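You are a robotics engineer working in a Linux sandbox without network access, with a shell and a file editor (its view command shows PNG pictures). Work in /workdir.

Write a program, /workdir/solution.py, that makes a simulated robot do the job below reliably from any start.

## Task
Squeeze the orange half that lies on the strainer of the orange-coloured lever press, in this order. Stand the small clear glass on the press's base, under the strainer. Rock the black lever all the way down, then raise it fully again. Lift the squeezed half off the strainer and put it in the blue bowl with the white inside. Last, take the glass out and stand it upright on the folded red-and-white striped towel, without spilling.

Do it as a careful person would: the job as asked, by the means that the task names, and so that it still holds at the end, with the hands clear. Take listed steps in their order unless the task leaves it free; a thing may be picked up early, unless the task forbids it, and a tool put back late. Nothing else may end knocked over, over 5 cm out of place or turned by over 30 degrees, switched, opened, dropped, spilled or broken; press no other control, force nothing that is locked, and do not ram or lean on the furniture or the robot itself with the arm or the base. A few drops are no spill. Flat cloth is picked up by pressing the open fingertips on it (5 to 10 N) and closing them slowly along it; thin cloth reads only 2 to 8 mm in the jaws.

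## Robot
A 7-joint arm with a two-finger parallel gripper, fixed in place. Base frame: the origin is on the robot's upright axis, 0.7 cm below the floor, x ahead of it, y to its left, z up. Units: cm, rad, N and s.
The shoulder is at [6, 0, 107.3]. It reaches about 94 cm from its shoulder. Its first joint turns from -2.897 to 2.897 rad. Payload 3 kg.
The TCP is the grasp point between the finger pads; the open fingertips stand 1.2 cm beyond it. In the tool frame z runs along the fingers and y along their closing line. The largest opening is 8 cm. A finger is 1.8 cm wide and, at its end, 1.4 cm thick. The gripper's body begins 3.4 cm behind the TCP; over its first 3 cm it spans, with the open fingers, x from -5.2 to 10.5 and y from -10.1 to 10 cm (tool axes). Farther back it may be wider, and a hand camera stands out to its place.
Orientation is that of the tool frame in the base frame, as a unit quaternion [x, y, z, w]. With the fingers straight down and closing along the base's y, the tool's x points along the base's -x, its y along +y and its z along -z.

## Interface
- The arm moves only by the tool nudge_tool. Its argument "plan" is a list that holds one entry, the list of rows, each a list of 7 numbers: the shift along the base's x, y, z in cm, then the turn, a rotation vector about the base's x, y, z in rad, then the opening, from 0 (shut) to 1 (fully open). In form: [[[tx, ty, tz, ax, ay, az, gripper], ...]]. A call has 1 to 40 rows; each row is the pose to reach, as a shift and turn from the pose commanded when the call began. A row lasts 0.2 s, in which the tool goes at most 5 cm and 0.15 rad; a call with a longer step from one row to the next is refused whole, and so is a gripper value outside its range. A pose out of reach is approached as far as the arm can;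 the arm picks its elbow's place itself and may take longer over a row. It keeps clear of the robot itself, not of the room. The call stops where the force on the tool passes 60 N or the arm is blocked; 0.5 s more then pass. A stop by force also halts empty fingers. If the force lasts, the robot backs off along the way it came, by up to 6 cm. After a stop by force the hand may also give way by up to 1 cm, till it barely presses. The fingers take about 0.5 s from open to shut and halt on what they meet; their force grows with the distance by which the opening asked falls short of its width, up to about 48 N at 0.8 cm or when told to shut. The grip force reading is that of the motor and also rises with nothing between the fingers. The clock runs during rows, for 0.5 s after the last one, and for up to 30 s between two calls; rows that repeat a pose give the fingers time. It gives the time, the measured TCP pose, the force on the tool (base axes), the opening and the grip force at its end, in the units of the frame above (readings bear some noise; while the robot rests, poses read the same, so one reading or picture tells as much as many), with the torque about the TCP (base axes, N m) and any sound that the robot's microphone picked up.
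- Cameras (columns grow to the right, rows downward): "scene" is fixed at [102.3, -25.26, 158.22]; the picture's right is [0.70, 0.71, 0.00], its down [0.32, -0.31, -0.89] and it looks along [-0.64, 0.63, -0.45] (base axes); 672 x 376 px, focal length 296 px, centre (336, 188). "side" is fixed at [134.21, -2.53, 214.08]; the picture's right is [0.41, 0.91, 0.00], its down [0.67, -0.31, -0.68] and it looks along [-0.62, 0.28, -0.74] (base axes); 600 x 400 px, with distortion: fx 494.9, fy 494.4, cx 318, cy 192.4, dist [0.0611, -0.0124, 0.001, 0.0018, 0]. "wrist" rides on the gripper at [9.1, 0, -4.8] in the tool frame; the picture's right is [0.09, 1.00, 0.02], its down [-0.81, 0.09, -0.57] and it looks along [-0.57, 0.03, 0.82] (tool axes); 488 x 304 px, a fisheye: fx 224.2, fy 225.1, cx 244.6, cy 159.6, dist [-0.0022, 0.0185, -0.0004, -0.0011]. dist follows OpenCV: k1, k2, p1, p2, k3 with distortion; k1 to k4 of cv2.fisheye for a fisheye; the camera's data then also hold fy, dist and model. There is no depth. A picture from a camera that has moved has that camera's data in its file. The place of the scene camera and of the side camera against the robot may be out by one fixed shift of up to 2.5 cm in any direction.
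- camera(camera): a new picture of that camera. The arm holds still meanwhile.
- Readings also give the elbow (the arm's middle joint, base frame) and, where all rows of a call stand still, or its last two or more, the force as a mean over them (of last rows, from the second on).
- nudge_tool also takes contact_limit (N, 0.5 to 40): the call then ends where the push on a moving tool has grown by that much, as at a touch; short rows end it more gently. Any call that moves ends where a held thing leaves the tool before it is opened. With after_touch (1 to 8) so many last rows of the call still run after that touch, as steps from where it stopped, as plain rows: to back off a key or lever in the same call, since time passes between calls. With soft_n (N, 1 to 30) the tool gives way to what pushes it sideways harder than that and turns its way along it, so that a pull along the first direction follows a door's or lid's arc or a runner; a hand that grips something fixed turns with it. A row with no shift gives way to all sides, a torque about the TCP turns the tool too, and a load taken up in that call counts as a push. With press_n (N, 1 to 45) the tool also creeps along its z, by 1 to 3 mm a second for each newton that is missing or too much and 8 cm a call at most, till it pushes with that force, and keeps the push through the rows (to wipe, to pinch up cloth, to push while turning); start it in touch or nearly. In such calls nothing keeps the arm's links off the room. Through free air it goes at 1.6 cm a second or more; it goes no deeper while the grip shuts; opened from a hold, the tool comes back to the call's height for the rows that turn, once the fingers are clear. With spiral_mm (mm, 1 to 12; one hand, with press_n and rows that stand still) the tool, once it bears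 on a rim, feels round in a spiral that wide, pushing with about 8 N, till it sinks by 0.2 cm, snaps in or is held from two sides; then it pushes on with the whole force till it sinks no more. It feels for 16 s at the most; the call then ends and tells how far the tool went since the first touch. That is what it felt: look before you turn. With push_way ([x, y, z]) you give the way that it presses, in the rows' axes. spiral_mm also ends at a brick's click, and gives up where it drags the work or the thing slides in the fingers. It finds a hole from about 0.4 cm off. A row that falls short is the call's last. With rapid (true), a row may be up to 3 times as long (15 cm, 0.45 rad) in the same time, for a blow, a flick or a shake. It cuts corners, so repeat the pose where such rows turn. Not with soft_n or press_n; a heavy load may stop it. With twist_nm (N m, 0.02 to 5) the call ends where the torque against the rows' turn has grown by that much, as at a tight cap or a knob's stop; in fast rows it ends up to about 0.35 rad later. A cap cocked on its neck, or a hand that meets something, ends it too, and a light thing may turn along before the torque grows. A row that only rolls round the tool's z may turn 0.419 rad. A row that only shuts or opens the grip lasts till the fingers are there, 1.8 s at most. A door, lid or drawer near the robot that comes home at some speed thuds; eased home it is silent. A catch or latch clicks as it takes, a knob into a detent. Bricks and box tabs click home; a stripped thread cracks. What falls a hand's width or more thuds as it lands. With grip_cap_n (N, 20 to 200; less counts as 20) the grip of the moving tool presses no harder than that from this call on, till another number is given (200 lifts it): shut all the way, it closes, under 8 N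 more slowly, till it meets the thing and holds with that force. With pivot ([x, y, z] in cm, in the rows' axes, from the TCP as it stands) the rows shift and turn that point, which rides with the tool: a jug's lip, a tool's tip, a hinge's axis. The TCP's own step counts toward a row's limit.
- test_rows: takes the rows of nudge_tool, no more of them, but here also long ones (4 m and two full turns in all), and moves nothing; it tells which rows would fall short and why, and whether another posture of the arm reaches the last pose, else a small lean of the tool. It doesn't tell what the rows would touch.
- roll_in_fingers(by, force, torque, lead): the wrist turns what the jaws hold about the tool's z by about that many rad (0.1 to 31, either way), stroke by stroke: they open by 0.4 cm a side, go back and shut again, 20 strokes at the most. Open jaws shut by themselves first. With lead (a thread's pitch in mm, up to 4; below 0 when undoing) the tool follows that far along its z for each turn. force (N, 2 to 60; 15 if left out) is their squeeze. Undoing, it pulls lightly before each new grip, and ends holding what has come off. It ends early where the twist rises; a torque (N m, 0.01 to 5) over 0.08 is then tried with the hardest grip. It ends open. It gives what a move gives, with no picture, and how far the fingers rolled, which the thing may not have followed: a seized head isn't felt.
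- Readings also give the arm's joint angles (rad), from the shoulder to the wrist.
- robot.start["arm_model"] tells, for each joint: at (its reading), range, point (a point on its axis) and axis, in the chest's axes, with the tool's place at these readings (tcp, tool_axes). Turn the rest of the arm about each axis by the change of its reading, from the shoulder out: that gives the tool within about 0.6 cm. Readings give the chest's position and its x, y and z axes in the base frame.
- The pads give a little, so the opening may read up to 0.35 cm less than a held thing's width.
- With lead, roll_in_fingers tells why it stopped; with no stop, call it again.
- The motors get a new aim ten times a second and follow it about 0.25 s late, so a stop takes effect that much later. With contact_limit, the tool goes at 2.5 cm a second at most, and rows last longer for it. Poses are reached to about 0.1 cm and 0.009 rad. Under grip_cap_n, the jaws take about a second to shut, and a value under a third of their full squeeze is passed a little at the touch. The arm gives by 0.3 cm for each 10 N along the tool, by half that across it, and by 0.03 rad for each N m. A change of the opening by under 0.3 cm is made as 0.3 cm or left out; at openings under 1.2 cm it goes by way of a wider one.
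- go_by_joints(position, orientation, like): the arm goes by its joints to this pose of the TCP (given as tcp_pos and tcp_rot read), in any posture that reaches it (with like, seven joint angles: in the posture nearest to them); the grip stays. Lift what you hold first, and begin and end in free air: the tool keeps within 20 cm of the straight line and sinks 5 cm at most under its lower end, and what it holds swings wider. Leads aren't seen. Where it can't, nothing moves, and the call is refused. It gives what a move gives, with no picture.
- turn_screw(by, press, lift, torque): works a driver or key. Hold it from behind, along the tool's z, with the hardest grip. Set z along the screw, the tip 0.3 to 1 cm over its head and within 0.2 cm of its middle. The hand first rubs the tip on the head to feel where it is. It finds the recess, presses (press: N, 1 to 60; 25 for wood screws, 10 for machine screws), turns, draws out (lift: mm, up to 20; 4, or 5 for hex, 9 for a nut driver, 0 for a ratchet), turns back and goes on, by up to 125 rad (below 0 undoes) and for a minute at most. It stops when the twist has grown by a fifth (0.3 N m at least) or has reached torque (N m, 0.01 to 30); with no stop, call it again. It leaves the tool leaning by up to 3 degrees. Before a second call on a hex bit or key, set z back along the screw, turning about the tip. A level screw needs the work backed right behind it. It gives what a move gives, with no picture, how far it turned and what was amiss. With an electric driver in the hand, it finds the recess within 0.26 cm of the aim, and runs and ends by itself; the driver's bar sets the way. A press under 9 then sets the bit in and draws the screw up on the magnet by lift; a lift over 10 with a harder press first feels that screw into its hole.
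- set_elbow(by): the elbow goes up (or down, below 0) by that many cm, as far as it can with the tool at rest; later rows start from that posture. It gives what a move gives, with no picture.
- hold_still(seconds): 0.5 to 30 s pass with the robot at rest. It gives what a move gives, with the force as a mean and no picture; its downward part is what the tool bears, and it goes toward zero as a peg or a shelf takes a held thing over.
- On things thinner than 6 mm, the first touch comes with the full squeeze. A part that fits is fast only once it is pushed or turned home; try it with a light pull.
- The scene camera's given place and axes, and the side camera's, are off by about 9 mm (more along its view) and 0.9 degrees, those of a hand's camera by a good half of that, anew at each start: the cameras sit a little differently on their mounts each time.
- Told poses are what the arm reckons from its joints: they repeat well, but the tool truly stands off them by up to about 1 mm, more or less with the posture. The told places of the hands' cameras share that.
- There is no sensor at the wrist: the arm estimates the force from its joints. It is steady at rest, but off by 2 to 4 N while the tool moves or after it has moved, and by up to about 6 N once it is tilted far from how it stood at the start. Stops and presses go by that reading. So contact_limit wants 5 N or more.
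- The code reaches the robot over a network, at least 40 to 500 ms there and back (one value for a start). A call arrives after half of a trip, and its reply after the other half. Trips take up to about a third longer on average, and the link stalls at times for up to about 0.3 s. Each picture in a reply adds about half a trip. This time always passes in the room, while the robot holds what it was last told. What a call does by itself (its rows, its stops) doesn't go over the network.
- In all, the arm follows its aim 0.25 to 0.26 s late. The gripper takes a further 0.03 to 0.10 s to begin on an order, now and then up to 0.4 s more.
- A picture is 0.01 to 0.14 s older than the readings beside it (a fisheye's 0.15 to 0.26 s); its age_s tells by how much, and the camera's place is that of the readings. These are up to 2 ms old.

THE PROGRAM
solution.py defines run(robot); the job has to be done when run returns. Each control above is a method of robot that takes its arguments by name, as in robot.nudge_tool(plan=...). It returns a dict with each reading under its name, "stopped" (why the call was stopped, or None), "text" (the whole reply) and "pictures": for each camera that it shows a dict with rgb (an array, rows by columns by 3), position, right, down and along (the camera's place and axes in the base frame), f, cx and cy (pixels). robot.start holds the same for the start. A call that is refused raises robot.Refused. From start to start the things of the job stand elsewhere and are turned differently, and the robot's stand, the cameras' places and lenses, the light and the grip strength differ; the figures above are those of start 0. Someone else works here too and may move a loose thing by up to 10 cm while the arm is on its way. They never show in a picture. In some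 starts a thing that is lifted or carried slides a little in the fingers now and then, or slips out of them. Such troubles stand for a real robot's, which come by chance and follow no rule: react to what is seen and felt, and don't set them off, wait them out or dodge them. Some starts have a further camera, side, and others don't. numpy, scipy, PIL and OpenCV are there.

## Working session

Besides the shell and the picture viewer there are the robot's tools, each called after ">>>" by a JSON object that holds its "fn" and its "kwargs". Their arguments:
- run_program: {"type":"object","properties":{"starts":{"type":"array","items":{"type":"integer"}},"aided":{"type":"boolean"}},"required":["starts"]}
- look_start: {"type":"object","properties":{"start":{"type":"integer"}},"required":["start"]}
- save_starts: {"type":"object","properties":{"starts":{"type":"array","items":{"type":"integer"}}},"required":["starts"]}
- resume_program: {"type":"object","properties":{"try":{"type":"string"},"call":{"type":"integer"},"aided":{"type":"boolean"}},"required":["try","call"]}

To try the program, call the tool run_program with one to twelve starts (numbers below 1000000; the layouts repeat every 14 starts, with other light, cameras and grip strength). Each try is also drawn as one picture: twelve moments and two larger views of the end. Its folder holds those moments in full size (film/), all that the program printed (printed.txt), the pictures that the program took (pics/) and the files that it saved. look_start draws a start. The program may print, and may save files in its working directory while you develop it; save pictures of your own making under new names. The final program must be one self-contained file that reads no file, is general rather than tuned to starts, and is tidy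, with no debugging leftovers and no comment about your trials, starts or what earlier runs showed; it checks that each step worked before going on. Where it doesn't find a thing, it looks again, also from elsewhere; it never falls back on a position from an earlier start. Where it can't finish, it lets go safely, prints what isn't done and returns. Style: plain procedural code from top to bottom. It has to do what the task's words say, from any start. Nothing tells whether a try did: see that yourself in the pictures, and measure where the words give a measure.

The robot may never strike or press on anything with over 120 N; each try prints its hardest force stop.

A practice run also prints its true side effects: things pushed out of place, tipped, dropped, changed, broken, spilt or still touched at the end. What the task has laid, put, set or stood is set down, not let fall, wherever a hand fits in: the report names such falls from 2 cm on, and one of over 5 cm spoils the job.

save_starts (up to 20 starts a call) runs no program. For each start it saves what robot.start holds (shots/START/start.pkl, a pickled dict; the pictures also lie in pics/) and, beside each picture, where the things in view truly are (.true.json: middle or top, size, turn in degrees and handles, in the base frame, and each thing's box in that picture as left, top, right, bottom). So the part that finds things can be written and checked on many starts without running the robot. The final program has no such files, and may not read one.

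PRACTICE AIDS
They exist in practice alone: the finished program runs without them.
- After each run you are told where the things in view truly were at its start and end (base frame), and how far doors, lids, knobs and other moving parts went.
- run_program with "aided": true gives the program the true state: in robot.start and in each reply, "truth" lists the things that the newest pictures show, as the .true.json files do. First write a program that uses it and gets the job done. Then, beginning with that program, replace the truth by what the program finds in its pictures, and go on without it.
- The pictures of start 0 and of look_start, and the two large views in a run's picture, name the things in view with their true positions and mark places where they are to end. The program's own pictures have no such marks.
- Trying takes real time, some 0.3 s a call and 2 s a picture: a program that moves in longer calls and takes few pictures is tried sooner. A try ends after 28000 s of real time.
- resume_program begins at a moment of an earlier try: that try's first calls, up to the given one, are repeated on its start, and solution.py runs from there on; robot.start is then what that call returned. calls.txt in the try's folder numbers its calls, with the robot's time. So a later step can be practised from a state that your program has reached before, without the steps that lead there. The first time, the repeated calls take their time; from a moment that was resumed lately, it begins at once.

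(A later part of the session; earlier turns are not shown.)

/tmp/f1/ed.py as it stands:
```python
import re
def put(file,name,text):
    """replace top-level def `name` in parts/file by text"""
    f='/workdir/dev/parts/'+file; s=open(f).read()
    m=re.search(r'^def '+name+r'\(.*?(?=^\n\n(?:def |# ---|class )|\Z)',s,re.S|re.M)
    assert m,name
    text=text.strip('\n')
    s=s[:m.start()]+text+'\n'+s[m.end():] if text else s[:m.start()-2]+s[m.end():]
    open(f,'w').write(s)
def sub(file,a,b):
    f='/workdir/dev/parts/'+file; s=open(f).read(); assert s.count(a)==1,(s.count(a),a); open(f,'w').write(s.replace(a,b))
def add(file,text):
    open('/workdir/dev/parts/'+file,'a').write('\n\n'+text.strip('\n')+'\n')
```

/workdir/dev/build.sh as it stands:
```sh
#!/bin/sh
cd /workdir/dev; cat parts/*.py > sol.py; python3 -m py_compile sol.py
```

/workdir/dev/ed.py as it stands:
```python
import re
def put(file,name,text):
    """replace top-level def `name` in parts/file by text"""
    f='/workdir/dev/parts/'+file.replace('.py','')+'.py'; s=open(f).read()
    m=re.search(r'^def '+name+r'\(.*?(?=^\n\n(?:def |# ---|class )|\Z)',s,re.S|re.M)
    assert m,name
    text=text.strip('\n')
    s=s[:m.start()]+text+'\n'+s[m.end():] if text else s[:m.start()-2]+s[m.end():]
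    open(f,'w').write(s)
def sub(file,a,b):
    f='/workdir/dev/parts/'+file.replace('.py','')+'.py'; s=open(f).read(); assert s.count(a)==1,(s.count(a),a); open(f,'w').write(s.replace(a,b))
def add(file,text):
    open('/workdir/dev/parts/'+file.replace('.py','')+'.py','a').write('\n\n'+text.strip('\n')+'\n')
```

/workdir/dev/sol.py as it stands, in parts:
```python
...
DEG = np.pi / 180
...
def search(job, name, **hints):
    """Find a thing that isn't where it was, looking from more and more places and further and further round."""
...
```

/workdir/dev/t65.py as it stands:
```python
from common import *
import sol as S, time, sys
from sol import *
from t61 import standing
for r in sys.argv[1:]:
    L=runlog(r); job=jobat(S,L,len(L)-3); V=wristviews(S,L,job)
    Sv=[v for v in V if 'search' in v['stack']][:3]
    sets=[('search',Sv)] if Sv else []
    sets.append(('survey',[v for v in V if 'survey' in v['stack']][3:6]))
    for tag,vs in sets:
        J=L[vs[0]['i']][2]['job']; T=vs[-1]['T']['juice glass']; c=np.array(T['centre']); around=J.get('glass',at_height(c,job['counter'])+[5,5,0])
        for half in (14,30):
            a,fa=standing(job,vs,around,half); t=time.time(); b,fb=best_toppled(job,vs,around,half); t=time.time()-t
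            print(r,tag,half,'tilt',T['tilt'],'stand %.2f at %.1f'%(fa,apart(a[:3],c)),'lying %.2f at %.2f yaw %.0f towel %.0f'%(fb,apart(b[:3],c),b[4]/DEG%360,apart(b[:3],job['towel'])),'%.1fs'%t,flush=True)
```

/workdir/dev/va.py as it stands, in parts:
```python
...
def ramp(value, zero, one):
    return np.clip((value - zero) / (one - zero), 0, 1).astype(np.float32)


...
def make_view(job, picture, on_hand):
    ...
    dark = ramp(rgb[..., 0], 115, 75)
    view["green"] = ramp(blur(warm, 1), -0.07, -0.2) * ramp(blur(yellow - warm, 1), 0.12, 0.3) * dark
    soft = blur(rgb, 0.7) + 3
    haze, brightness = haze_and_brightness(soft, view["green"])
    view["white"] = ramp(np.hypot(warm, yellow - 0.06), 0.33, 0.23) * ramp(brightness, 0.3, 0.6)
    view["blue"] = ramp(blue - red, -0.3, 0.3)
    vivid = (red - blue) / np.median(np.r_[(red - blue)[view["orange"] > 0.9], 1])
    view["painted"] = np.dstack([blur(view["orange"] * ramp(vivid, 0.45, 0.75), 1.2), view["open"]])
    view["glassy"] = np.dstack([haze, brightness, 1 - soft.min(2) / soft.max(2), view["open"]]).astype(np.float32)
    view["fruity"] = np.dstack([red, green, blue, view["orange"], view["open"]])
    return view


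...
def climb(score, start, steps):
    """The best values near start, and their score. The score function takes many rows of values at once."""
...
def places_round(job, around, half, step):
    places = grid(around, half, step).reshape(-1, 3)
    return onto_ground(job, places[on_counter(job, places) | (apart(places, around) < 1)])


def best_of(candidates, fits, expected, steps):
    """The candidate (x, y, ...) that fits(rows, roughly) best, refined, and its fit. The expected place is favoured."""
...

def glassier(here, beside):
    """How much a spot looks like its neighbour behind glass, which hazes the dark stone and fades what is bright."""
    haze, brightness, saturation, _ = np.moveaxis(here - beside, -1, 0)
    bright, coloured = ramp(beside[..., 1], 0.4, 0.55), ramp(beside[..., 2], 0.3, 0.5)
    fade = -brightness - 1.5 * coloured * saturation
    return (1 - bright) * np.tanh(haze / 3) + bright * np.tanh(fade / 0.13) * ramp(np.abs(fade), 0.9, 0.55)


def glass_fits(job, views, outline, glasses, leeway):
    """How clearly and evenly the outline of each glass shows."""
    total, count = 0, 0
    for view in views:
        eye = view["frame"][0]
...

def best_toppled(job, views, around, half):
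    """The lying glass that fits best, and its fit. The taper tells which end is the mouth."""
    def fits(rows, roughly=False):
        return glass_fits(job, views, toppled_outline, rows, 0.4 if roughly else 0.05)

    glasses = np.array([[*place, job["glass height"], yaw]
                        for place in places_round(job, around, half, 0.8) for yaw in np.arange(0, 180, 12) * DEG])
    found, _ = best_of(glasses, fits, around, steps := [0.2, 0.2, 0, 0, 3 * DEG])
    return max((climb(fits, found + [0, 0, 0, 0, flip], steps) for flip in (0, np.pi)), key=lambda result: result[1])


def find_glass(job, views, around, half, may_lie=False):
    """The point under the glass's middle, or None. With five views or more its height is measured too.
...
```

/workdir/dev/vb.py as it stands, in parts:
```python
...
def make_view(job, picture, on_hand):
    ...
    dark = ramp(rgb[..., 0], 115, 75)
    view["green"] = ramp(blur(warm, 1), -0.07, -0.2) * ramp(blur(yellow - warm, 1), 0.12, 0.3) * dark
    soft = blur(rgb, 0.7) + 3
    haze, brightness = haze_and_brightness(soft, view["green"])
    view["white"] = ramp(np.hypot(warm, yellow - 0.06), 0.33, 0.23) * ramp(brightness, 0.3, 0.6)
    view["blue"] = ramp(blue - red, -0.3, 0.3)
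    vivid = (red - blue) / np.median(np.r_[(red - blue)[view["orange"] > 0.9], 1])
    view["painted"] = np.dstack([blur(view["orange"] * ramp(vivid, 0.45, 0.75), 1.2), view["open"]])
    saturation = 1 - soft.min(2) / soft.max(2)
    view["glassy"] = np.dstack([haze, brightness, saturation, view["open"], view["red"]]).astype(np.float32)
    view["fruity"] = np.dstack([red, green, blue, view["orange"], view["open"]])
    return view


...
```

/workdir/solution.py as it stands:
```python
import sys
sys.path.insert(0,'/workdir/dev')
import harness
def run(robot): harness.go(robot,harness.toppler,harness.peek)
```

```bash
cd /workdir/dev; export OMP_NUM_THREADS=1 OPENBLAS_NUM_THREADS=1
python - <<'E'
from ed import *
sub('d_cam','''    view["glassy"] = np.dstack([haze, brightness, 1 - soft.min(2) / soft.max(2), view["open"]]).astype(np.float32)
''','''    saturation = 1 - soft.min(2) / soft.max(2)
    view["glassy"] = np.dstack([haze, brightness, saturation, view["open"], view["red"]]).astype(np.float32)
''')
put('e_find','glassier','''
def glassier(here, beside):
    """How much a spot looks like its neighbour behind glass, which hazes the dark stone and fades what is bright.

    The edge of a red stripe tells nothing.
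    """
    haze, brightness, saturation, _, stripe = np.moveaxis(here - beside, -1, 0)
    bright, coloured = ramp(beside[..., 1], 0.4, 0.55), ramp(beside[..., 2], 0.3, 0.5)
    fade = -brightness - 1.5 * coloured * saturation
    shows = (1 - bright) * np.tanh(haze / 3) + bright * np.tanh(fade / 0.13) * ramp(np.abs(fade), 0.9, 0.55)
    return shows * (1 - np.abs(stripe))
''')
put('e_find','best_toppled','''
def best_toppled(job, views, around, half):
    """The lying glass that fits best, and its fit. The taper tells which end is the mouth."""
    def fits(rows, roughly=False):
        return glass_fits(job, views, toppled_outline, rows, 0.4 if roughly else 0.05)

    glasses = np.array([[*place, job["glass height"], yaw]
                        for place in places_round(job, around, half, 0.7) for yaw in np.arange(0, 360, 24) * DEG])
    steps = [0.2, 0.2, 0, 0, 3 * DEG]
    found, _ = best_of(glasses, fits, around, steps)
    return max((climb(fits, found + [0, 0, 0, 0, flip], steps) for flip in (0, np.pi)), key=lambda result: result[1])
''')
E
./build.sh
(python t65.py 42.31 42.16 42.19 38.14 > o1.txt &  python t65.py 38.16 38.19 38.31 38.21 38.23 > o2.txt; wait); cat o1.txt o2.txt
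```

```text
42.31 search 14 tilt 87 stand 0.34 at 1.7 lying 0.78 at 0.14 yaw 40 towel 19 3.4s
42.31 search 30 tilt 87 stand 0.34 at 1.7 lying 0.78 at 0.14 yaw 40 towel 19 9.3s
42.31 survey 14 tilt 0 stand 0.70 at 0.1 lying 0.29 at 17.58 yaw 211 towel 28 2.3s
42.31 survey 30 tilt 0 stand 0.70 at 0.1 lying 0.35 at 24.44 yaw 328 towel 39 8.4s
42.16 search 14 tilt 87 stand 0.18 at 3.4 lying 0.57 at 0.31 yaw 244 towel 15 3.0s
42.16 search 30 tilt 87 stand 0.22 at 24.8 lying 0.57 at 0.31 yaw 244 towel 15 10.6s
42.16 survey 14 tilt 0 stand 0.40 at 0.0 lying 0.47 at 2.77 yaw 348 towel 12 3.2s
42.16 survey 30 tilt 0 stand 0.40 at 0.0 lying 0.47 at 2.77 yaw 348 towel 12 10.9s
42.19 search 14 tilt 87 stand 0.17 at 1.5 lying 0.76 at 0.10 yaw 286 towel 25 2.9s
42.19 search 30 tilt 87 stand 0.18 at 28.3 lying 0.76 at 0.10 yaw 286 towel 25 11.0s
42.19 survey 14 tilt 0 stand 0.72 at 0.1 lying 0.47 at 1.61 yaw 340 towel 22 2.6s
42.19 survey 30 tilt 0 stand 0.72 at 0.1 lying 0.47 at 1.61 yaw 340 towel 22 10.0s
38.14 search 14 tilt 86 stand 0.24 at 2.1 lying 0.71 at 0.14 yaw 295 towel 41 3.4s
38.14 search 30 tilt 86 stand 0.24 at 2.1 lying 0.71 at 0.14 yaw 295 towel 41 10.0s
38.14 survey 14 tilt 0 stand 0.78 at 0.1 lying 0.38 at 1.73 yaw 116 towel 32 2.4s
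38.14 survey 30 tilt 0 stand 0.78 at 0.1 lying 0.38 at 1.73 yaw 116 towel 32 9.9s
38.16 search 14 tilt 87 stand 0.26 at 1.8 lying 0.59 at 0.11 yaw 283 towel 14 3.2s
38.16 search 30 tilt 87 stand 0.26 at 1.8 lying 0.59 at 0.11 yaw 283 towel 14 11.4s
38.16 survey 14 tilt 0 stand 0.40 at 0.0 lying 0.47 at 3.29 yaw 350 towel 12 3.0s
38.16 survey 30 tilt 0 stand 0.40 at 0.0 lying 0.47 at 3.29 yaw 350 towel 12 10.1s
38.19 search 14 tilt 86 stand 0.23 at 2.0 lying 0.74 at 0.13 yaw 280 towel 24 3.0s
38.19 search 30 tilt 86 stand 0.30 at 23.4 lying 0.74 at 0.13 yaw 280 towel 24 11.3s
38.19 survey 14 tilt 0 stand 0.72 at 0.1 lying 0.48 at 1.68 yaw 340 towel 21 3.6s
38.19 survey 30 tilt 0 stand 0.72 at 0.1 lying 0.48 at 1.68 yaw 340 towel 21 11.3s
38.31 search 14 tilt 86 stand 0.38 at 0.6 lying 0.71 at 0.13 yaw 36 towel 22 2.5s
38.31 search 30 tilt 86 stand 0.38 at 0.6 lying 0.71 at 0.13 yaw 36 towel 22 10.0s
38.31 survey 14 tilt 0 stand 0.70 at 0.1 lying 0.29 at 4.27 yaw 167 towel 32 1.9s
38.31 survey 30 tilt 0 stand 0.70 at 0.1 lying 0.35 at 24.46 yaw 317 towel 39 9.4s
38.21 survey 14 tilt 0 stand 0.45 at 0.1 lying 0.31 at 2.76 yaw 282 towel 35 2.8s
38.21 survey 30 tilt 0 stand 0.45 at 0.1 lying 0.47 at 31.04 yaw 51 towel 31 8.6s
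38.23 survey 14 tilt 0 stand 0.69 at 0.1 lying 0.38 at 1.73 yaw 52 towel 39 2.4s
38.23 survey 30 tilt 0 stand 0.69 at 0.1 lying 0.38 at 1.73 yaw 52 towel 39 7.2s
```

```bash
cd /workdir/dev; export OMP_NUM_THREADS=1 OPENBLAS_NUM_THREADS=1; ./build.sh; awk 'length>120{print FILENAME": "FNR}' sol.py; wc -l sol.py; python -m pyflakes sol.py 2>&1 | head -5
python - <<'E'
import re,ast
s=open('sol.py').read(); t=ast.parse(s)
names=[n.name for n in t.body if isinstance(n,ast.FunctionDef)]+[x.id for n in t.body if isinstance(n,ast.Assign) for x in ast.walk(n.targets[0]) if isinstance(x,ast.Name)]
print('unused',[n for n in names if len(re.findall(r'\b'+n+r'\b',s))<2])
print([l for l in s.split('\n') if re.search(r'open\(|truth|pickle|print\(',l)])
E
timeout 500 python fake.py none 0 3 | tail -8; rm -rf parts_v8; cp -r parts parts_v8; cp sol.py ../solution.py
```

```text
1426 sol.py
python3.13: No module named pyflakes
unused ['run']
['        print("The glass has toppled; whatever it held is spilt.")', '        print("The glass slipped out of the fingers.")', '    print("The orange half slipped out of the fingers.")', '            print(f"Stopped: {trouble}. Not done: {\', \'.join(name for _, name in steps[number:])}.")', '    print("Done.")']
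none 3 of 3
```

>>> {"fn": "run_program", "kwargs": {"starts": [300,301,302,303,304,305,306,307,308,309,310,311]}}

```text
start 300: the program ran to its end; ended at 314 s after 141 calls; force stops 0; side effects: none; picture: runs/043_start300/film.png
truly, at the start (base frame, cm): juice glass middle [30.7, 23.4, 96.0], turned -166.0 degrees; citrus press stand top [61.4, 30.1, 93.8], turned -31.0 degrees; citrus press lever middle [62.0, 31.0, 124.5], turned to -62.0 degrees (shut -62.0, open 0.0); orange half middle [61.6, 30.3, 108.7], turned 59.0 degrees; cereal bowl middle [80.4, 14.7, 94.8], turned -50.0 degrees; folded tea towel middle [44.5, 58.1, 92.6], turned -179.0 degrees
truly, at the end (base frame, cm): juice glass middle [43.9, 57.6, 97.7], turned -82.0 degrees; citrus press stand top [61.4, 30.1, 93.8], turned -31.0 degrees; citrus press lever middle [62.0, 31.0, 124.5], turned to -62.0 degrees (shut -62.0, open 0.0); orange half middle [80.5, 14.9, 94.1], turned 31.0 degrees; cereal bowl middle [80.4, 14.7, 94.8], turned -50.0 degrees; folded tea towel middle [44.5, 58.1, 92.6], turned -179.0 degrees; outlet reset button middle [48.0, 84.1, 114.0], slid to -0.0 (shut 0.0, open 0.2); outlet test button middle [46.7, 85.2, 114.0], slid to -0.0 (shut 0.0, open 0.2); citrus press middle [58.5, 25.2, 103.2], turned -31.0 degrees; dishwasher cycle button middle [17.2, 28.4, 81.4], slid to -0.0 (shut 0.0, open 0.3); dishwasher start button middle [26.6, 20.9, 81.4], slid to -0.0 (shut 0.0, open 0.3)
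truly, parts that move: citrus press lever turns from -62 (shut) to 0 (open) degrees: -62 at the start, -62 to 0 on the way, -62 at the end; dishwasher start button slides from 0 (shut) to 3 (open) mm: -0 at the start, -0 to -0 on the way, -0 at the end; dishwasher cycle button slides from 0 (shut) to 3 (open) mm: -0 at the start, -0 to -0 on the way, -0 at the end; flatware drawer slides from 0 (shut) to 440 (open) mm: 0 at the start, 0 to 0 on the way, 0 at the end; outlet reset button slides from 0 (shut) to 2 (open) mm: -0 at the start, -0 to -0 on the way, -0 at the end; outlet test button slides from 0 (shut) to 2 (open) mm: -0 at the start, -0 to -0 on the way, -0 at the end
Done.

start 301: the program ran to its end; ended at 301 s after 140 calls; force stops 0; side effects: none; picture: runs/043_start301/film.png
truly, at the start (base frame, cm): juice glass middle [46.8, 9.5, 94.7], turned 1.0 degrees; citrus press stand top [75.4, -9.2, 92.5], turned -76.0 degrees; citrus press lever middle [76.5, -8.9, 123.3], turned to -62.0 degrees (shut -62.0, open 0.0); orange half middle [75.7, -9.1, 107.5], turned 14.0 degrees; cereal bowl middle [59.4, -33.9, 93.5], turned 101.0 degrees; folded tea towel middle [77.7, 23.1, 91.4], turned 31.0 degrees
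truly, at the end (base frame, cm): juice glass middle [76.9, 22.6, 96.4], turned 57.0 degrees; citrus press stand top [75.4, -9.2, 92.5], turned -77.0 degrees; citrus press lever middle [76.5, -8.9, 123.3], turned to -62.0 degrees (shut -62.0, open 0.0); orange half middle [59.6, -33.8, 92.9], turned -49.0 degrees; cereal bowl middle [59.5, -33.7, 93.5], turned 100.0 degrees; folded tea towel middle [77.7, 23.1, 91.4], turned 31.0 degrees; citrus press middle [69.9, -10.5, 101.9], turned -77.0 degrees
truly, parts that move: citrus press lever turns from -62 (shut) to 0 (open) degrees: -62 at the start, -62 to 0 on the way, -62 at the end; flatware drawer slides from 0 (shut) to 440 (open) mm: 0 at the start, 0 to 0 on the way, 0 at the end; dishwasher start button slides from 0 (shut) to 3 (open) mm: -0 at the start, -0 to -0 on the way, -0 at the end
Done.

start 302: the program ran to its end; ended at 297 s after 146 calls; force stops 0; side effects: none; picture: runs/043_start302/film.png
truly, at the start (base frame, cm): juice glass middle [7.6, 61.1, 96.2], turned 8.0 degrees; citrus press stand top [23.8, 45.2, 93.5], turned -34.0 degrees; citrus press lever middle [24.4, 46.2, 124.3], turned to -62.0 degrees (shut -62.0, open 0.0); orange half middle [23.9, 45.5, 108.5], turned 56.0 degrees; cereal bowl middle [42.6, 35.9, 94.5], turned 118.0 degrees; folded tea towel middle [-0.5, 80.7, 92.4], turned 150.0 degrees
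truly, at the end (base frame, cm): juice glass middle [-0.6, 80.0, 97.8], turned 38.0 degrees; citrus press stand top [23.8, 45.2, 93.5], turned -34.0 degrees; citrus press lever middle [24.4, 46.2, 124.3], turned to -62.0 degrees (shut -62.0, open 0.0); orange half middle [42.5, 35.9, 93.9], turned 40.0 degrees; cereal bowl middle [42.6, 35.9, 94.5], turned 118.0 degrees; folded tea towel middle [-0.5, 80.6, 92.4], turned 150.0 degrees; dishwasher start button middle [-12.3, 45.6, 81.2], slid to -0.0 (shut 0.0, open 0.3); citrus press middle [20.6, 40.5, 103.0], turned -34.0 degrees; outlet reset button middle [10.5, 108.4, 113.8], slid to -0.0 (shut 0.0, open 0.2); outlet test button middle [9.2, 109.5, 113.8], slid to -0.0 (shut 0.0, open 0.2)
truly, parts that move: citrus press lever turns from -62 (shut) to 0 (open) degrees: -62 at the start, -62 to 0 on the way, -62 at the end; flatware drawer slides from 0 (shut) to 440 (open) mm: 0 at the start, 0 to 0 on the way, 0 at the end; dishwasher start button slides from 0 (shut) to 3 (open) mm: -0 at the start, -0 to -0 on the way, -0 at the end; dishwasher cycle button slides from 0 (shut) to 3 (open) mm: -0 at the start, -0 to -0 on the way, -0 at the end; outlet reset button slides from 0 (shut) to 2 (open) mm: -0 at the start, -0 to -0 on the way, -0 at the end; outlet test button slides from 0 (shut) to 2 (open) mm: -0 at the start, -0 to -0 on the way, -0 at the end
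Done.

start 303: the program ran to its end; ended at 305 s after 142 calls; force stops 0; side effects: none; picture: runs/043_start303/film.png
truly, at the start (base frame, cm): juice glass middle [34.0, 13.5, 95.1], turned 123.0 degrees; citrus press stand top [62.7, -15.4, 92.7], turned -93.0 degrees; citrus press lever middle [63.9, -15.5, 123.4], turned to -62.0 degrees (shut -62.0, open 0.0); orange half middle [63.0, -15.5, 107.6], turned -3.0 degrees; cereal bowl middle [59.3, -36.3, 93.7], turned -16.0 degrees; folded tea towel middle [71.6, 29.2, 91.5], turned -100.0 degrees
truly, at the end (base frame, cm): juice glass middle [71.0, 28.6, 96.8], turned 166.0 degrees; citrus press stand top [62.8, -15.3, 92.7], turned -94.0 degrees; citrus press lever middle [63.9, -15.4, 123.4], turned to -62.0 degrees (shut -62.0, open 0.0); orange half middle [59.4, -36.4, 93.0], turned -54.0 degrees; cereal bowl middle [59.3, -36.3, 93.7], turned -16.0 degrees; folded tea towel middle [71.6, 29.2, 91.5], turned -100.0 degrees; outlet reset button middle [88.0, 57.9, 112.9], slid to -0.0 (shut 0.0, open 0.2); outlet test button middle [87.8, 59.6, 112.9], slid to -0.0 (shut 0.0, open 0.2)
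truly, parts that move: citrus press lever turns from -62 (shut) to 0 (open) degrees: -62 at the start, -62 to -0 on the way, -62 at the end; flatware drawer slides from 0 (shut) to 440 (open) mm: 0 at the start, 0 to 0 on the way, 0 at the end; outlet reset button slides from 0 (shut) to 2 (open) mm: -0 at the start, -0 to -0 on the way, -0 at the end; outlet test button slides from 0 (shut) to 2 (open) mm: -0 at the start, -0 to -0 on the way, -0 at the end
Done.

start 304: the program ran to its end; ended at 284 s after 141 calls; force stops 0; side effects: none; picture: runs/043_start304/film.png
truly, at the start (base frame, cm): juice glass middle [64.7, -13.4, 96.2], turned -47.0 degrees; citrus press stand top [46.6, -45.4, 93.8], turned -156.0 degrees; citrus press lever middle [47.1, -46.5, 124.5], turned to -62.0 degrees (shut -62.0, open 0.0); orange half middle [46.8, -45.7, 108.8], turned -66.0 degrees; cereal bowl middle [23.8, -57.7, 94.8], turned 125.0 degrees; folded tea towel middle [81.8, -21.1, 92.7], turned -117.0 degrees
truly, at the end (base frame, cm): juice glass middle [81.0, -21.3, 97.9], turned -36.0 degrees; citrus press stand top [46.7, -45.4, 93.8], turned -157.0 degrees; citrus press lever middle [47.1, -46.5, 124.5], turned to -62.0 degrees (shut -62.0, open 0.0); orange half middle [23.9, -57.8, 94.2], turned -72.0 degrees; cereal bowl middle [23.8, -57.8, 94.8], turned 125.0 degrees; folded tea towel middle [81.8, -21.1, 92.7], turned -117.0 degrees
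truly, parts that move: citrus press lever turns from -62 (shut) to 0 (open) degrees: -62 at the start, -62 to -0 on the way, -62 at the end; flatware drawer slides from 0 (shut) to 440 (open) mm: 70.4 at the start, 70.4 to 70.4 on the way, 70.4 at the end; dishwasher start button slides from 0 (shut) to 3 (open) mm: -0 at the start, -0 to -0 on the way, -0 at the end; dishwasher cycle button slides from 0 (shut) to 3 (open) mm: -0 at the start, -0 to -0 on the way, -0 at the end; outlet reset button slides from 0 (shut) to 2 (open) mm: -0 at the start, -0 to -0 on the way, -0 at the end; outlet test button slides from 0 (shut) to 2 (open) mm: -0 at the start, -0 to -0 on the way, -0 at the end
Done.

start 305: the program ran to its end; ended at 406 s after 177 calls; force stops 0; side effects: none; picture: runs/043_start305/film.png
truly, at the start (base frame, cm): juice glass middle [47.3, 49.3, 96.2], turned 136.0 degrees; citrus press stand top [56.0, 9.5, 93.4], turned -84.0 degrees; citrus press lever middle [57.2, 9.6, 124.1], turned to -62.0 degrees (shut -62.0, open 0.0); orange half middle [56.3, 9.5, 108.4], turned 6.0 degrees; cereal bowl middle [45.6, -18.0, 94.4], turned 111.0 degrees; folded tea towel middle [76.2, 30.3, 92.3], turned 0.0 degrees
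truly, at the end (base frame, cm): juice glass middle [76.7, 30.1, 97.9], turned 117.0 degrees; citrus press stand top [56.0, 9.5, 93.4], turned -84.0 degrees; citrus press lever middle [57.2, 9.6, 124.1], turned to -62.0 degrees (shut -62.0, open 0.0); orange half middle [45.4, -18.2, 93.8], turned -62.0 degrees; cereal bowl middle [45.5, -18.1, 94.4], turned 111.0 degrees; folded tea towel middle [76.3, 30.3, 92.3], turned 0.0 degrees; citrus press middle [50.3, 8.9, 102.8], turned -84.0 degrees; outlet reset button middle [84.8, 70.9, 113.6], slid to -0.0 (shut 0.0, open 0.2); outlet test button middle [84.8, 72.6, 113.6], slid to -0.0 (shut 0.0, open 0.2)
truly, parts that move: citrus press lever turns from -62 (shut) to 0 (open) degrees: -62 at the start, -62 to 0 on the way, -62 at the end; flatware drawer slides from 0 (shut) to 440 (open) mm: 0 at the start, 0 to 0 on the way, 0 at the end; dishwasher start button slides from 0 (shut) to 3 (open) mm: -0 at the start, -0 to -0 on the way, -0 at the end; outlet reset button slides from 0 (shut) to 2 (open) mm: -0 at the start, -0 to -0 on the way, -0 at the end; outlet test button slides from 0 (shut) to 2 (open) mm: -0 at the start, -0 to -0 on the way, -0 at the end
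Done.

start 306: the program ran to its end; ended at 330 s after 151 calls; force stops 0; side effects: none; picture: runs/043_start306/film.png
truly, at the start (base frame, cm): juice glass middle [-1.0, 45.0, 95.3], turned -75.0 degrees; citrus press stand top [27.1, 55.6, 92.7], turned 7.0 degrees; citrus press lever middle [26.9, 56.7, 123.5], turned to -62.0 degrees (shut -62.0, open 0.0); orange half middle [27.1, 55.9, 107.7], turned 97.0 degrees; cereal bowl middle [48.6, 56.2, 93.7], turned -84.0 degrees; folded tea towel middle [7.7, 73.3, 91.6], turned -153.0 degrees
truly, at the end (base frame, cm): juice glass middle [7.8, 72.8, 97.0], turned -18.0 degrees; citrus press stand top [27.1, 55.6, 92.7], turned 7.0 degrees; citrus press lever middle [27.0, 56.7, 123.5], turned to -62.0 degrees (shut -62.0, open 0.0); orange half middle [48.5, 56.2, 93.1], turned 94.0 degrees; cereal bowl middle [48.5, 56.2, 93.7], turned -84.0 degrees; folded tea towel middle [7.7, 73.3, 91.6], turned -153.0 degrees; citrus press middle [27.8, 50.0, 102.2], turned 7.0 degrees; outlet reset button middle [-24.5, 92.3, 113.0], slid to -0.0 (shut 0.0, open 0.2); outlet test button middle [-26.2, 92.4, 113.0], slid to -0.0 (shut 0.0, open 0.2)
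truly, parts that move: citrus press lever turns from -62 (shut) to 0 (open) degrees: -62 at the start, -62 to 0 on the way, -62 at the end; flatware drawer slides from 0 (shut) to 440 (open) mm: 0 at the start, 0 to 0 on the way, 0 at the end; dishwasher cycle button slides from 0 (shut) to 3 (open) mm: -0 at the start, -0 to -0 on the way, -0 at the end; dishwasher start button slides from 0 (shut) to 3 (open) mm: -0 at the start, -0 to -0 on the way, -0 at the end; outlet reset button slides from 0 (shut) to 2 (open) mm: -0 at the start, -0 to -0 on the way, -0 at the end; outlet test button slides from 0 (shut) to 2 (open) mm: -0 at the start, -0 to -0 on the way, -0 at the end
Done.

start 307: the program ran to its end; ended at 309 s after 141 calls; force stops 0; side effects: none; picture: runs/043_start307/film.png
truly, at the start (base frame, cm): juice glass middle [24.3, 37.7, 95.3], turned 159.0 degrees; citrus press stand top [60.2, 28.5, 92.8], turned -52.0 degrees; citrus press lever middle [61.1, 29.2, 123.6], turned to -62.0 degrees (shut -62.0, open 0.0); orange half middle [60.4, 28.6, 107.8], turned 38.0 degrees; cereal bowl middle [88.9, 11.6, 93.8], turned 48.0 degrees; folded tea towel middle [40.9, 52.1, 91.7], turned -113.0 degrees
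truly, at the end (base frame, cm): juice glass middle [40.6, 51.3, 97.0], turned -176.0 degrees; citrus press stand top [60.1, 28.5, 92.8], turned -52.0 degrees; citrus press lever middle [61.0, 29.2, 123.6], turned to -62.0 degrees (shut -62.0, open 0.0); orange half middle [88.9, 11.7, 93.2], turned 50.0 degrees; cereal bowl middle [88.8, 11.6, 93.8], turned 48.0 degrees; folded tea towel middle [40.9, 52.1, 91.7], turned -113.0 degrees; outlet reset button middle [42.9, 85.1, 113.1], slid to -0.0 (shut 0.0, open 0.2); outlet test button middle [41.6, 86.1, 113.1], slid to -0.0 (shut 0.0, open 0.2); citrus press middle [55.6, 25.0, 102.3], turned -52.0 degrees
truly, parts that move: citrus press lever turns from -62 (shut) to 0 (open) degrees: -62 at the start, -62 to 0 on the way, -62 at the end; flatware drawer slides from 0 (shut) to 440 (open) mm: 56.6 at the start, 56.6 to 56.6 on the way, 56.6 at the end; outlet reset button slides from 0 (shut) to 2 (open) mm: -0 at the start, -0 to -0 on the way, -0 at the end; outlet test button slides from 0 (shut) to 2 (open) mm: -0 at the start, -0 to -0 on the way, -0 at the end
Done.

start 308: the program ran to its end; ended at 374 s after 179 calls; force stops 0; side effects: none; picture: runs/043_start308/film.png
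truly, at the start (base frame, cm): juice glass middle [19.5, 40.1, 96.5], turned -15.0 degrees; citrus press stand top [55.4, 60.9, 94.1], turned 6.0 degrees; citrus press lever middle [55.3, 62.0, 124.8], turned to -62.0 degrees (shut -62.0, open 0.0); orange half middle [55.4, 61.2, 109.0], turned 96.0 degrees; cereal bowl middle [76.3, 29.9, 95.1], turned -45.0 degrees; folded tea towel middle [21.7, 74.6, 92.9], turned -128.0 degrees
truly, at the end (base frame, cm): juice glass middle [21.7, 75.0, 98.2], turned 59.0 degrees; citrus press stand top [55.4, 60.9, 94.1], turned 6.0 degrees; citrus press lever middle [55.3, 62.0, 124.8], turned to -62.0 degrees (shut -62.0, open 0.0); orange half middle [76.1, 30.0, 94.4], turned 25.0 degrees; cereal bowl middle [76.2, 30.1, 95.1], turned -46.0 degrees; folded tea towel middle [21.7, 74.6, 92.9], turned -128.0 degrees; outlet reset button middle [5.4, 89.1, 114.3], slid to -0.0 (shut 0.0, open 0.2); outlet test button middle [3.7, 89.2, 114.3], slid to -0.0 (shut 0.0, open 0.2); citrus press middle [56.0, 55.2, 103.5], turned 6.0 degrees
truly, parts that move: citrus press lever turns from -62 (shut) to 0 (open) degrees: -62 at the start, -62 to 0 on the way, -62 at the end; flatware drawer slides from 0 (shut) to 440 (open) mm: 0 at the start, 0 to 0 on the way, 0 at the end; outlet reset button slides from 0 (shut) to 2 (open) mm: -0 at the start, -0 to -0 on the way, -0 at the end; outlet test button slides from 0 (shut) to 2 (open) mm: -0 at the start, -0 to -0 on the way, -0 at the end
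The glass slipped out of the fingers.
Done.

start 309: the program ran to its end; ended at 332 s after 141 calls; force stops 0; side effects: none; picture: runs/043_start309/film.png
truly, at the start (base frame, cm): juice glass middle [77.2, 28.9, 95.4], turned 160.0 degrees; citrus press stand top [75.8, 13.5, 93.0], turned -95.0 degrees; citrus press lever middle [76.9, 13.4, 123.8], turned to -62.0 degrees (shut -62.0, open 0.0); orange half middle [76.1, 13.5, 108.0], turned -5.0 degrees; cereal bowl middle [84.1, -8.0, 94.0], turned 4.0 degrees; folded tea towel middle [77.8, 45.4, 91.9], turned 175.0 degrees
truly, at the end (base frame, cm): juice glass middle [77.0, 45.3, 97.0], turned 179.0 degrees; citrus press stand top [75.8, 13.5, 93.0], turned -95.0 degrees; citrus press lever middle [76.9, 13.4, 123.8], turned to -62.0 degrees (shut -62.0, open 0.0); orange half middle [84.0, -7.8, 93.4], turned 36.0 degrees; cereal bowl middle [84.0, -7.8, 94.0], turned 4.0 degrees; folded tea towel middle [77.8, 45.4, 91.9], turned 175.0 degrees; dishwasher cycle button middle [45.4, 43.9, 80.7], slid to -0.0 (shut 0.0, open 0.3); citrus press middle [70.1, 14.0, 102.4], turned -95.0 degrees; dishwasher start button middle [45.7, 31.9, 80.7], slid to -0.0 (shut 0.0, open 0.3); outlet reset button middle [107.9, 56.3, 113.2], slid to -0.0 (shut 0.0, open 0.2); outlet test button middle [107.8, 58.0, 113.2], slid to -0.0 (shut 0.0, open 0.2)
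truly, parts that move: citrus press lever turns from -62 (shut) to 0 (open) degrees: -62 at the start, -62 to 0 on the way, -62 at the end; dishwasher start button slides from 0 (shut) to 3 (open) mm: -0 at the start, -0 to -0 on the way, -0 at the end; flatware drawer slides from 0 (shut) to 440 (open) mm: 0 at the start, 0 to 0 on the way, 0 at the end; dishwasher cycle button slides from 0 (shut) to 3 (open) mm: -0 at the start, -0 to -0 on the way, -0 at the end; outlet reset button slides from 0 (shut) to 2 (open) mm: -0 at the start, -0 to -0 on the way, -0 at the end; outlet test button slides from 0 (shut) to 2 (open) mm: -0 at the start, -0 to -0 on the way, -0 at the end
Done.

start 310: the program ran to its end; ended at 286 s after 148 calls; force stops 0; side effects: none; picture: runs/043_start310/film.png
truly, at the start (base frame, cm): juice glass middle [61.0, -30.8, 94.7], turned -61.0 degrees; citrus press stand top [35.9, -63.3, 92.4], turned -145.0 degrees; citrus press lever middle [36.5, -64.3, 123.2], turned to -62.0 degrees (shut -62.0, open 0.0); orange half middle [36.0, -63.6, 107.4], turned -55.0 degrees; cereal bowl middle [16.7, -72.0, 93.4], turned -26.0 degrees; folded tea towel middle [70.3, -42.5, 91.3], turned -70.0 degrees
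truly, at the end (base frame, cm): juice glass middle [70.3, -43.0, 96.3], turned -67.0 degrees; citrus press stand top [35.9, -63.4, 92.4], turned -146.0 degrees; citrus press lever middle [36.5, -64.3, 123.2], turned to -62.0 degrees (shut -62.0, open 0.0); orange half middle [16.8, -71.8, 92.8], turned -86.0 degrees; cereal bowl middle [16.7, -72.0, 93.4], turned -26.0 degrees; folded tea towel middle [70.3, -42.5, 91.3], turned -70.0 degrees; outlet reset button middle [93.1, -43.5, 112.7], slid to -0.0 (shut 0.0, open 0.2); outlet test button middle [94.2, -42.2, 112.7], slid to -0.0 (shut 0.0, open 0.2)
truly, parts that move: citrus press lever turns from -62 (shut) to 0 (open) degrees: -62 at the start, -62 to 0 on the way, -62 at the end; flatware drawer slides from 0 (shut) to 440 (open) mm: 29.9 at the start, 29.9 to 29.9 on the way, 29.9 at the end; dishwasher start button slides from 0 (shut) to 3 (open) mm: -0 at the start, -0 to -0 on the way, -0 at the end; dishwasher cycle button slides from 0 (shut) to 3 (open) mm: -0 at the start, -0 to -0 on the way, -0 at the end; outlet reset button slides from 0 (shut) to 2 (open) mm: -0 at the start, -0 to -0 on the way, -0 at the end; outlet test button slides from 0 (shut) to 2 (open) mm: -0 at the start, -0 to -0 on the way, -0 at the end
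Done.

start 311: the program ran to its end; ended at 306 s after 144 calls; force stops 0; side effects: none; picture: runs/043_start311/film.png
truly, at the start (base frame, cm): juice glass middle [34.8, 31.0, 94.8], turned -20.0 degrees; citrus press stand top [60.2, 40.3, 92.5], turned -27.0 degrees; citrus press lever middle [60.7, 41.3, 123.2], turned to -62.0 degrees (shut -62.0, open 0.0); orange half middle [60.3, 40.5, 107.4], turned 63.0 degrees; cereal bowl middle [72.2, 21.0, 93.5], turned 19.0 degrees; folded tea towel middle [26.5, 62.8, 91.3], turned 14.0 degrees
truly, at the end (base frame, cm): juice glass middle [26.2, 62.5, 96.4], turned 46.0 degrees; citrus press stand top [60.2, 40.3, 92.5], turned -27.0 degrees; citrus press lever middle [60.7, 41.3, 123.2], turned to -62.0 degrees (shut -62.0, open 0.0); orange half middle [72.3, 21.1, 92.8], turned -23.0 degrees; cereal bowl middle [72.2, 21.1, 93.5], turned 19.0 degrees; folded tea towel middle [26.5, 62.8, 91.3], turned 14.0 degrees
truly, parts that move: citrus press lever turns from -62 (shut) to 0 (open) degrees: -62 at the start, -62 to 0 on the way, -62 at the end; flatware drawer slides from 0 (shut) to 440 (open) mm: 0 at the start, 0 to 0 on the way, 0 at the end; dishwasher start button slides from 0 (shut) to 3 (open) mm: -0 at the start, -0 to -0 on the way, -0 at the end
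Done.
```

```bash
cd /workdir; ls runs/043_start308/film | head -20
```

```text
00_0s.png
01_18s.png
02_40s.png
03_69s.png
04_88s.png
05_112s.png
06_150s.png
07_179s.png
08_215s.png
09_259s.png
10_325s.png
11_374s.png
```

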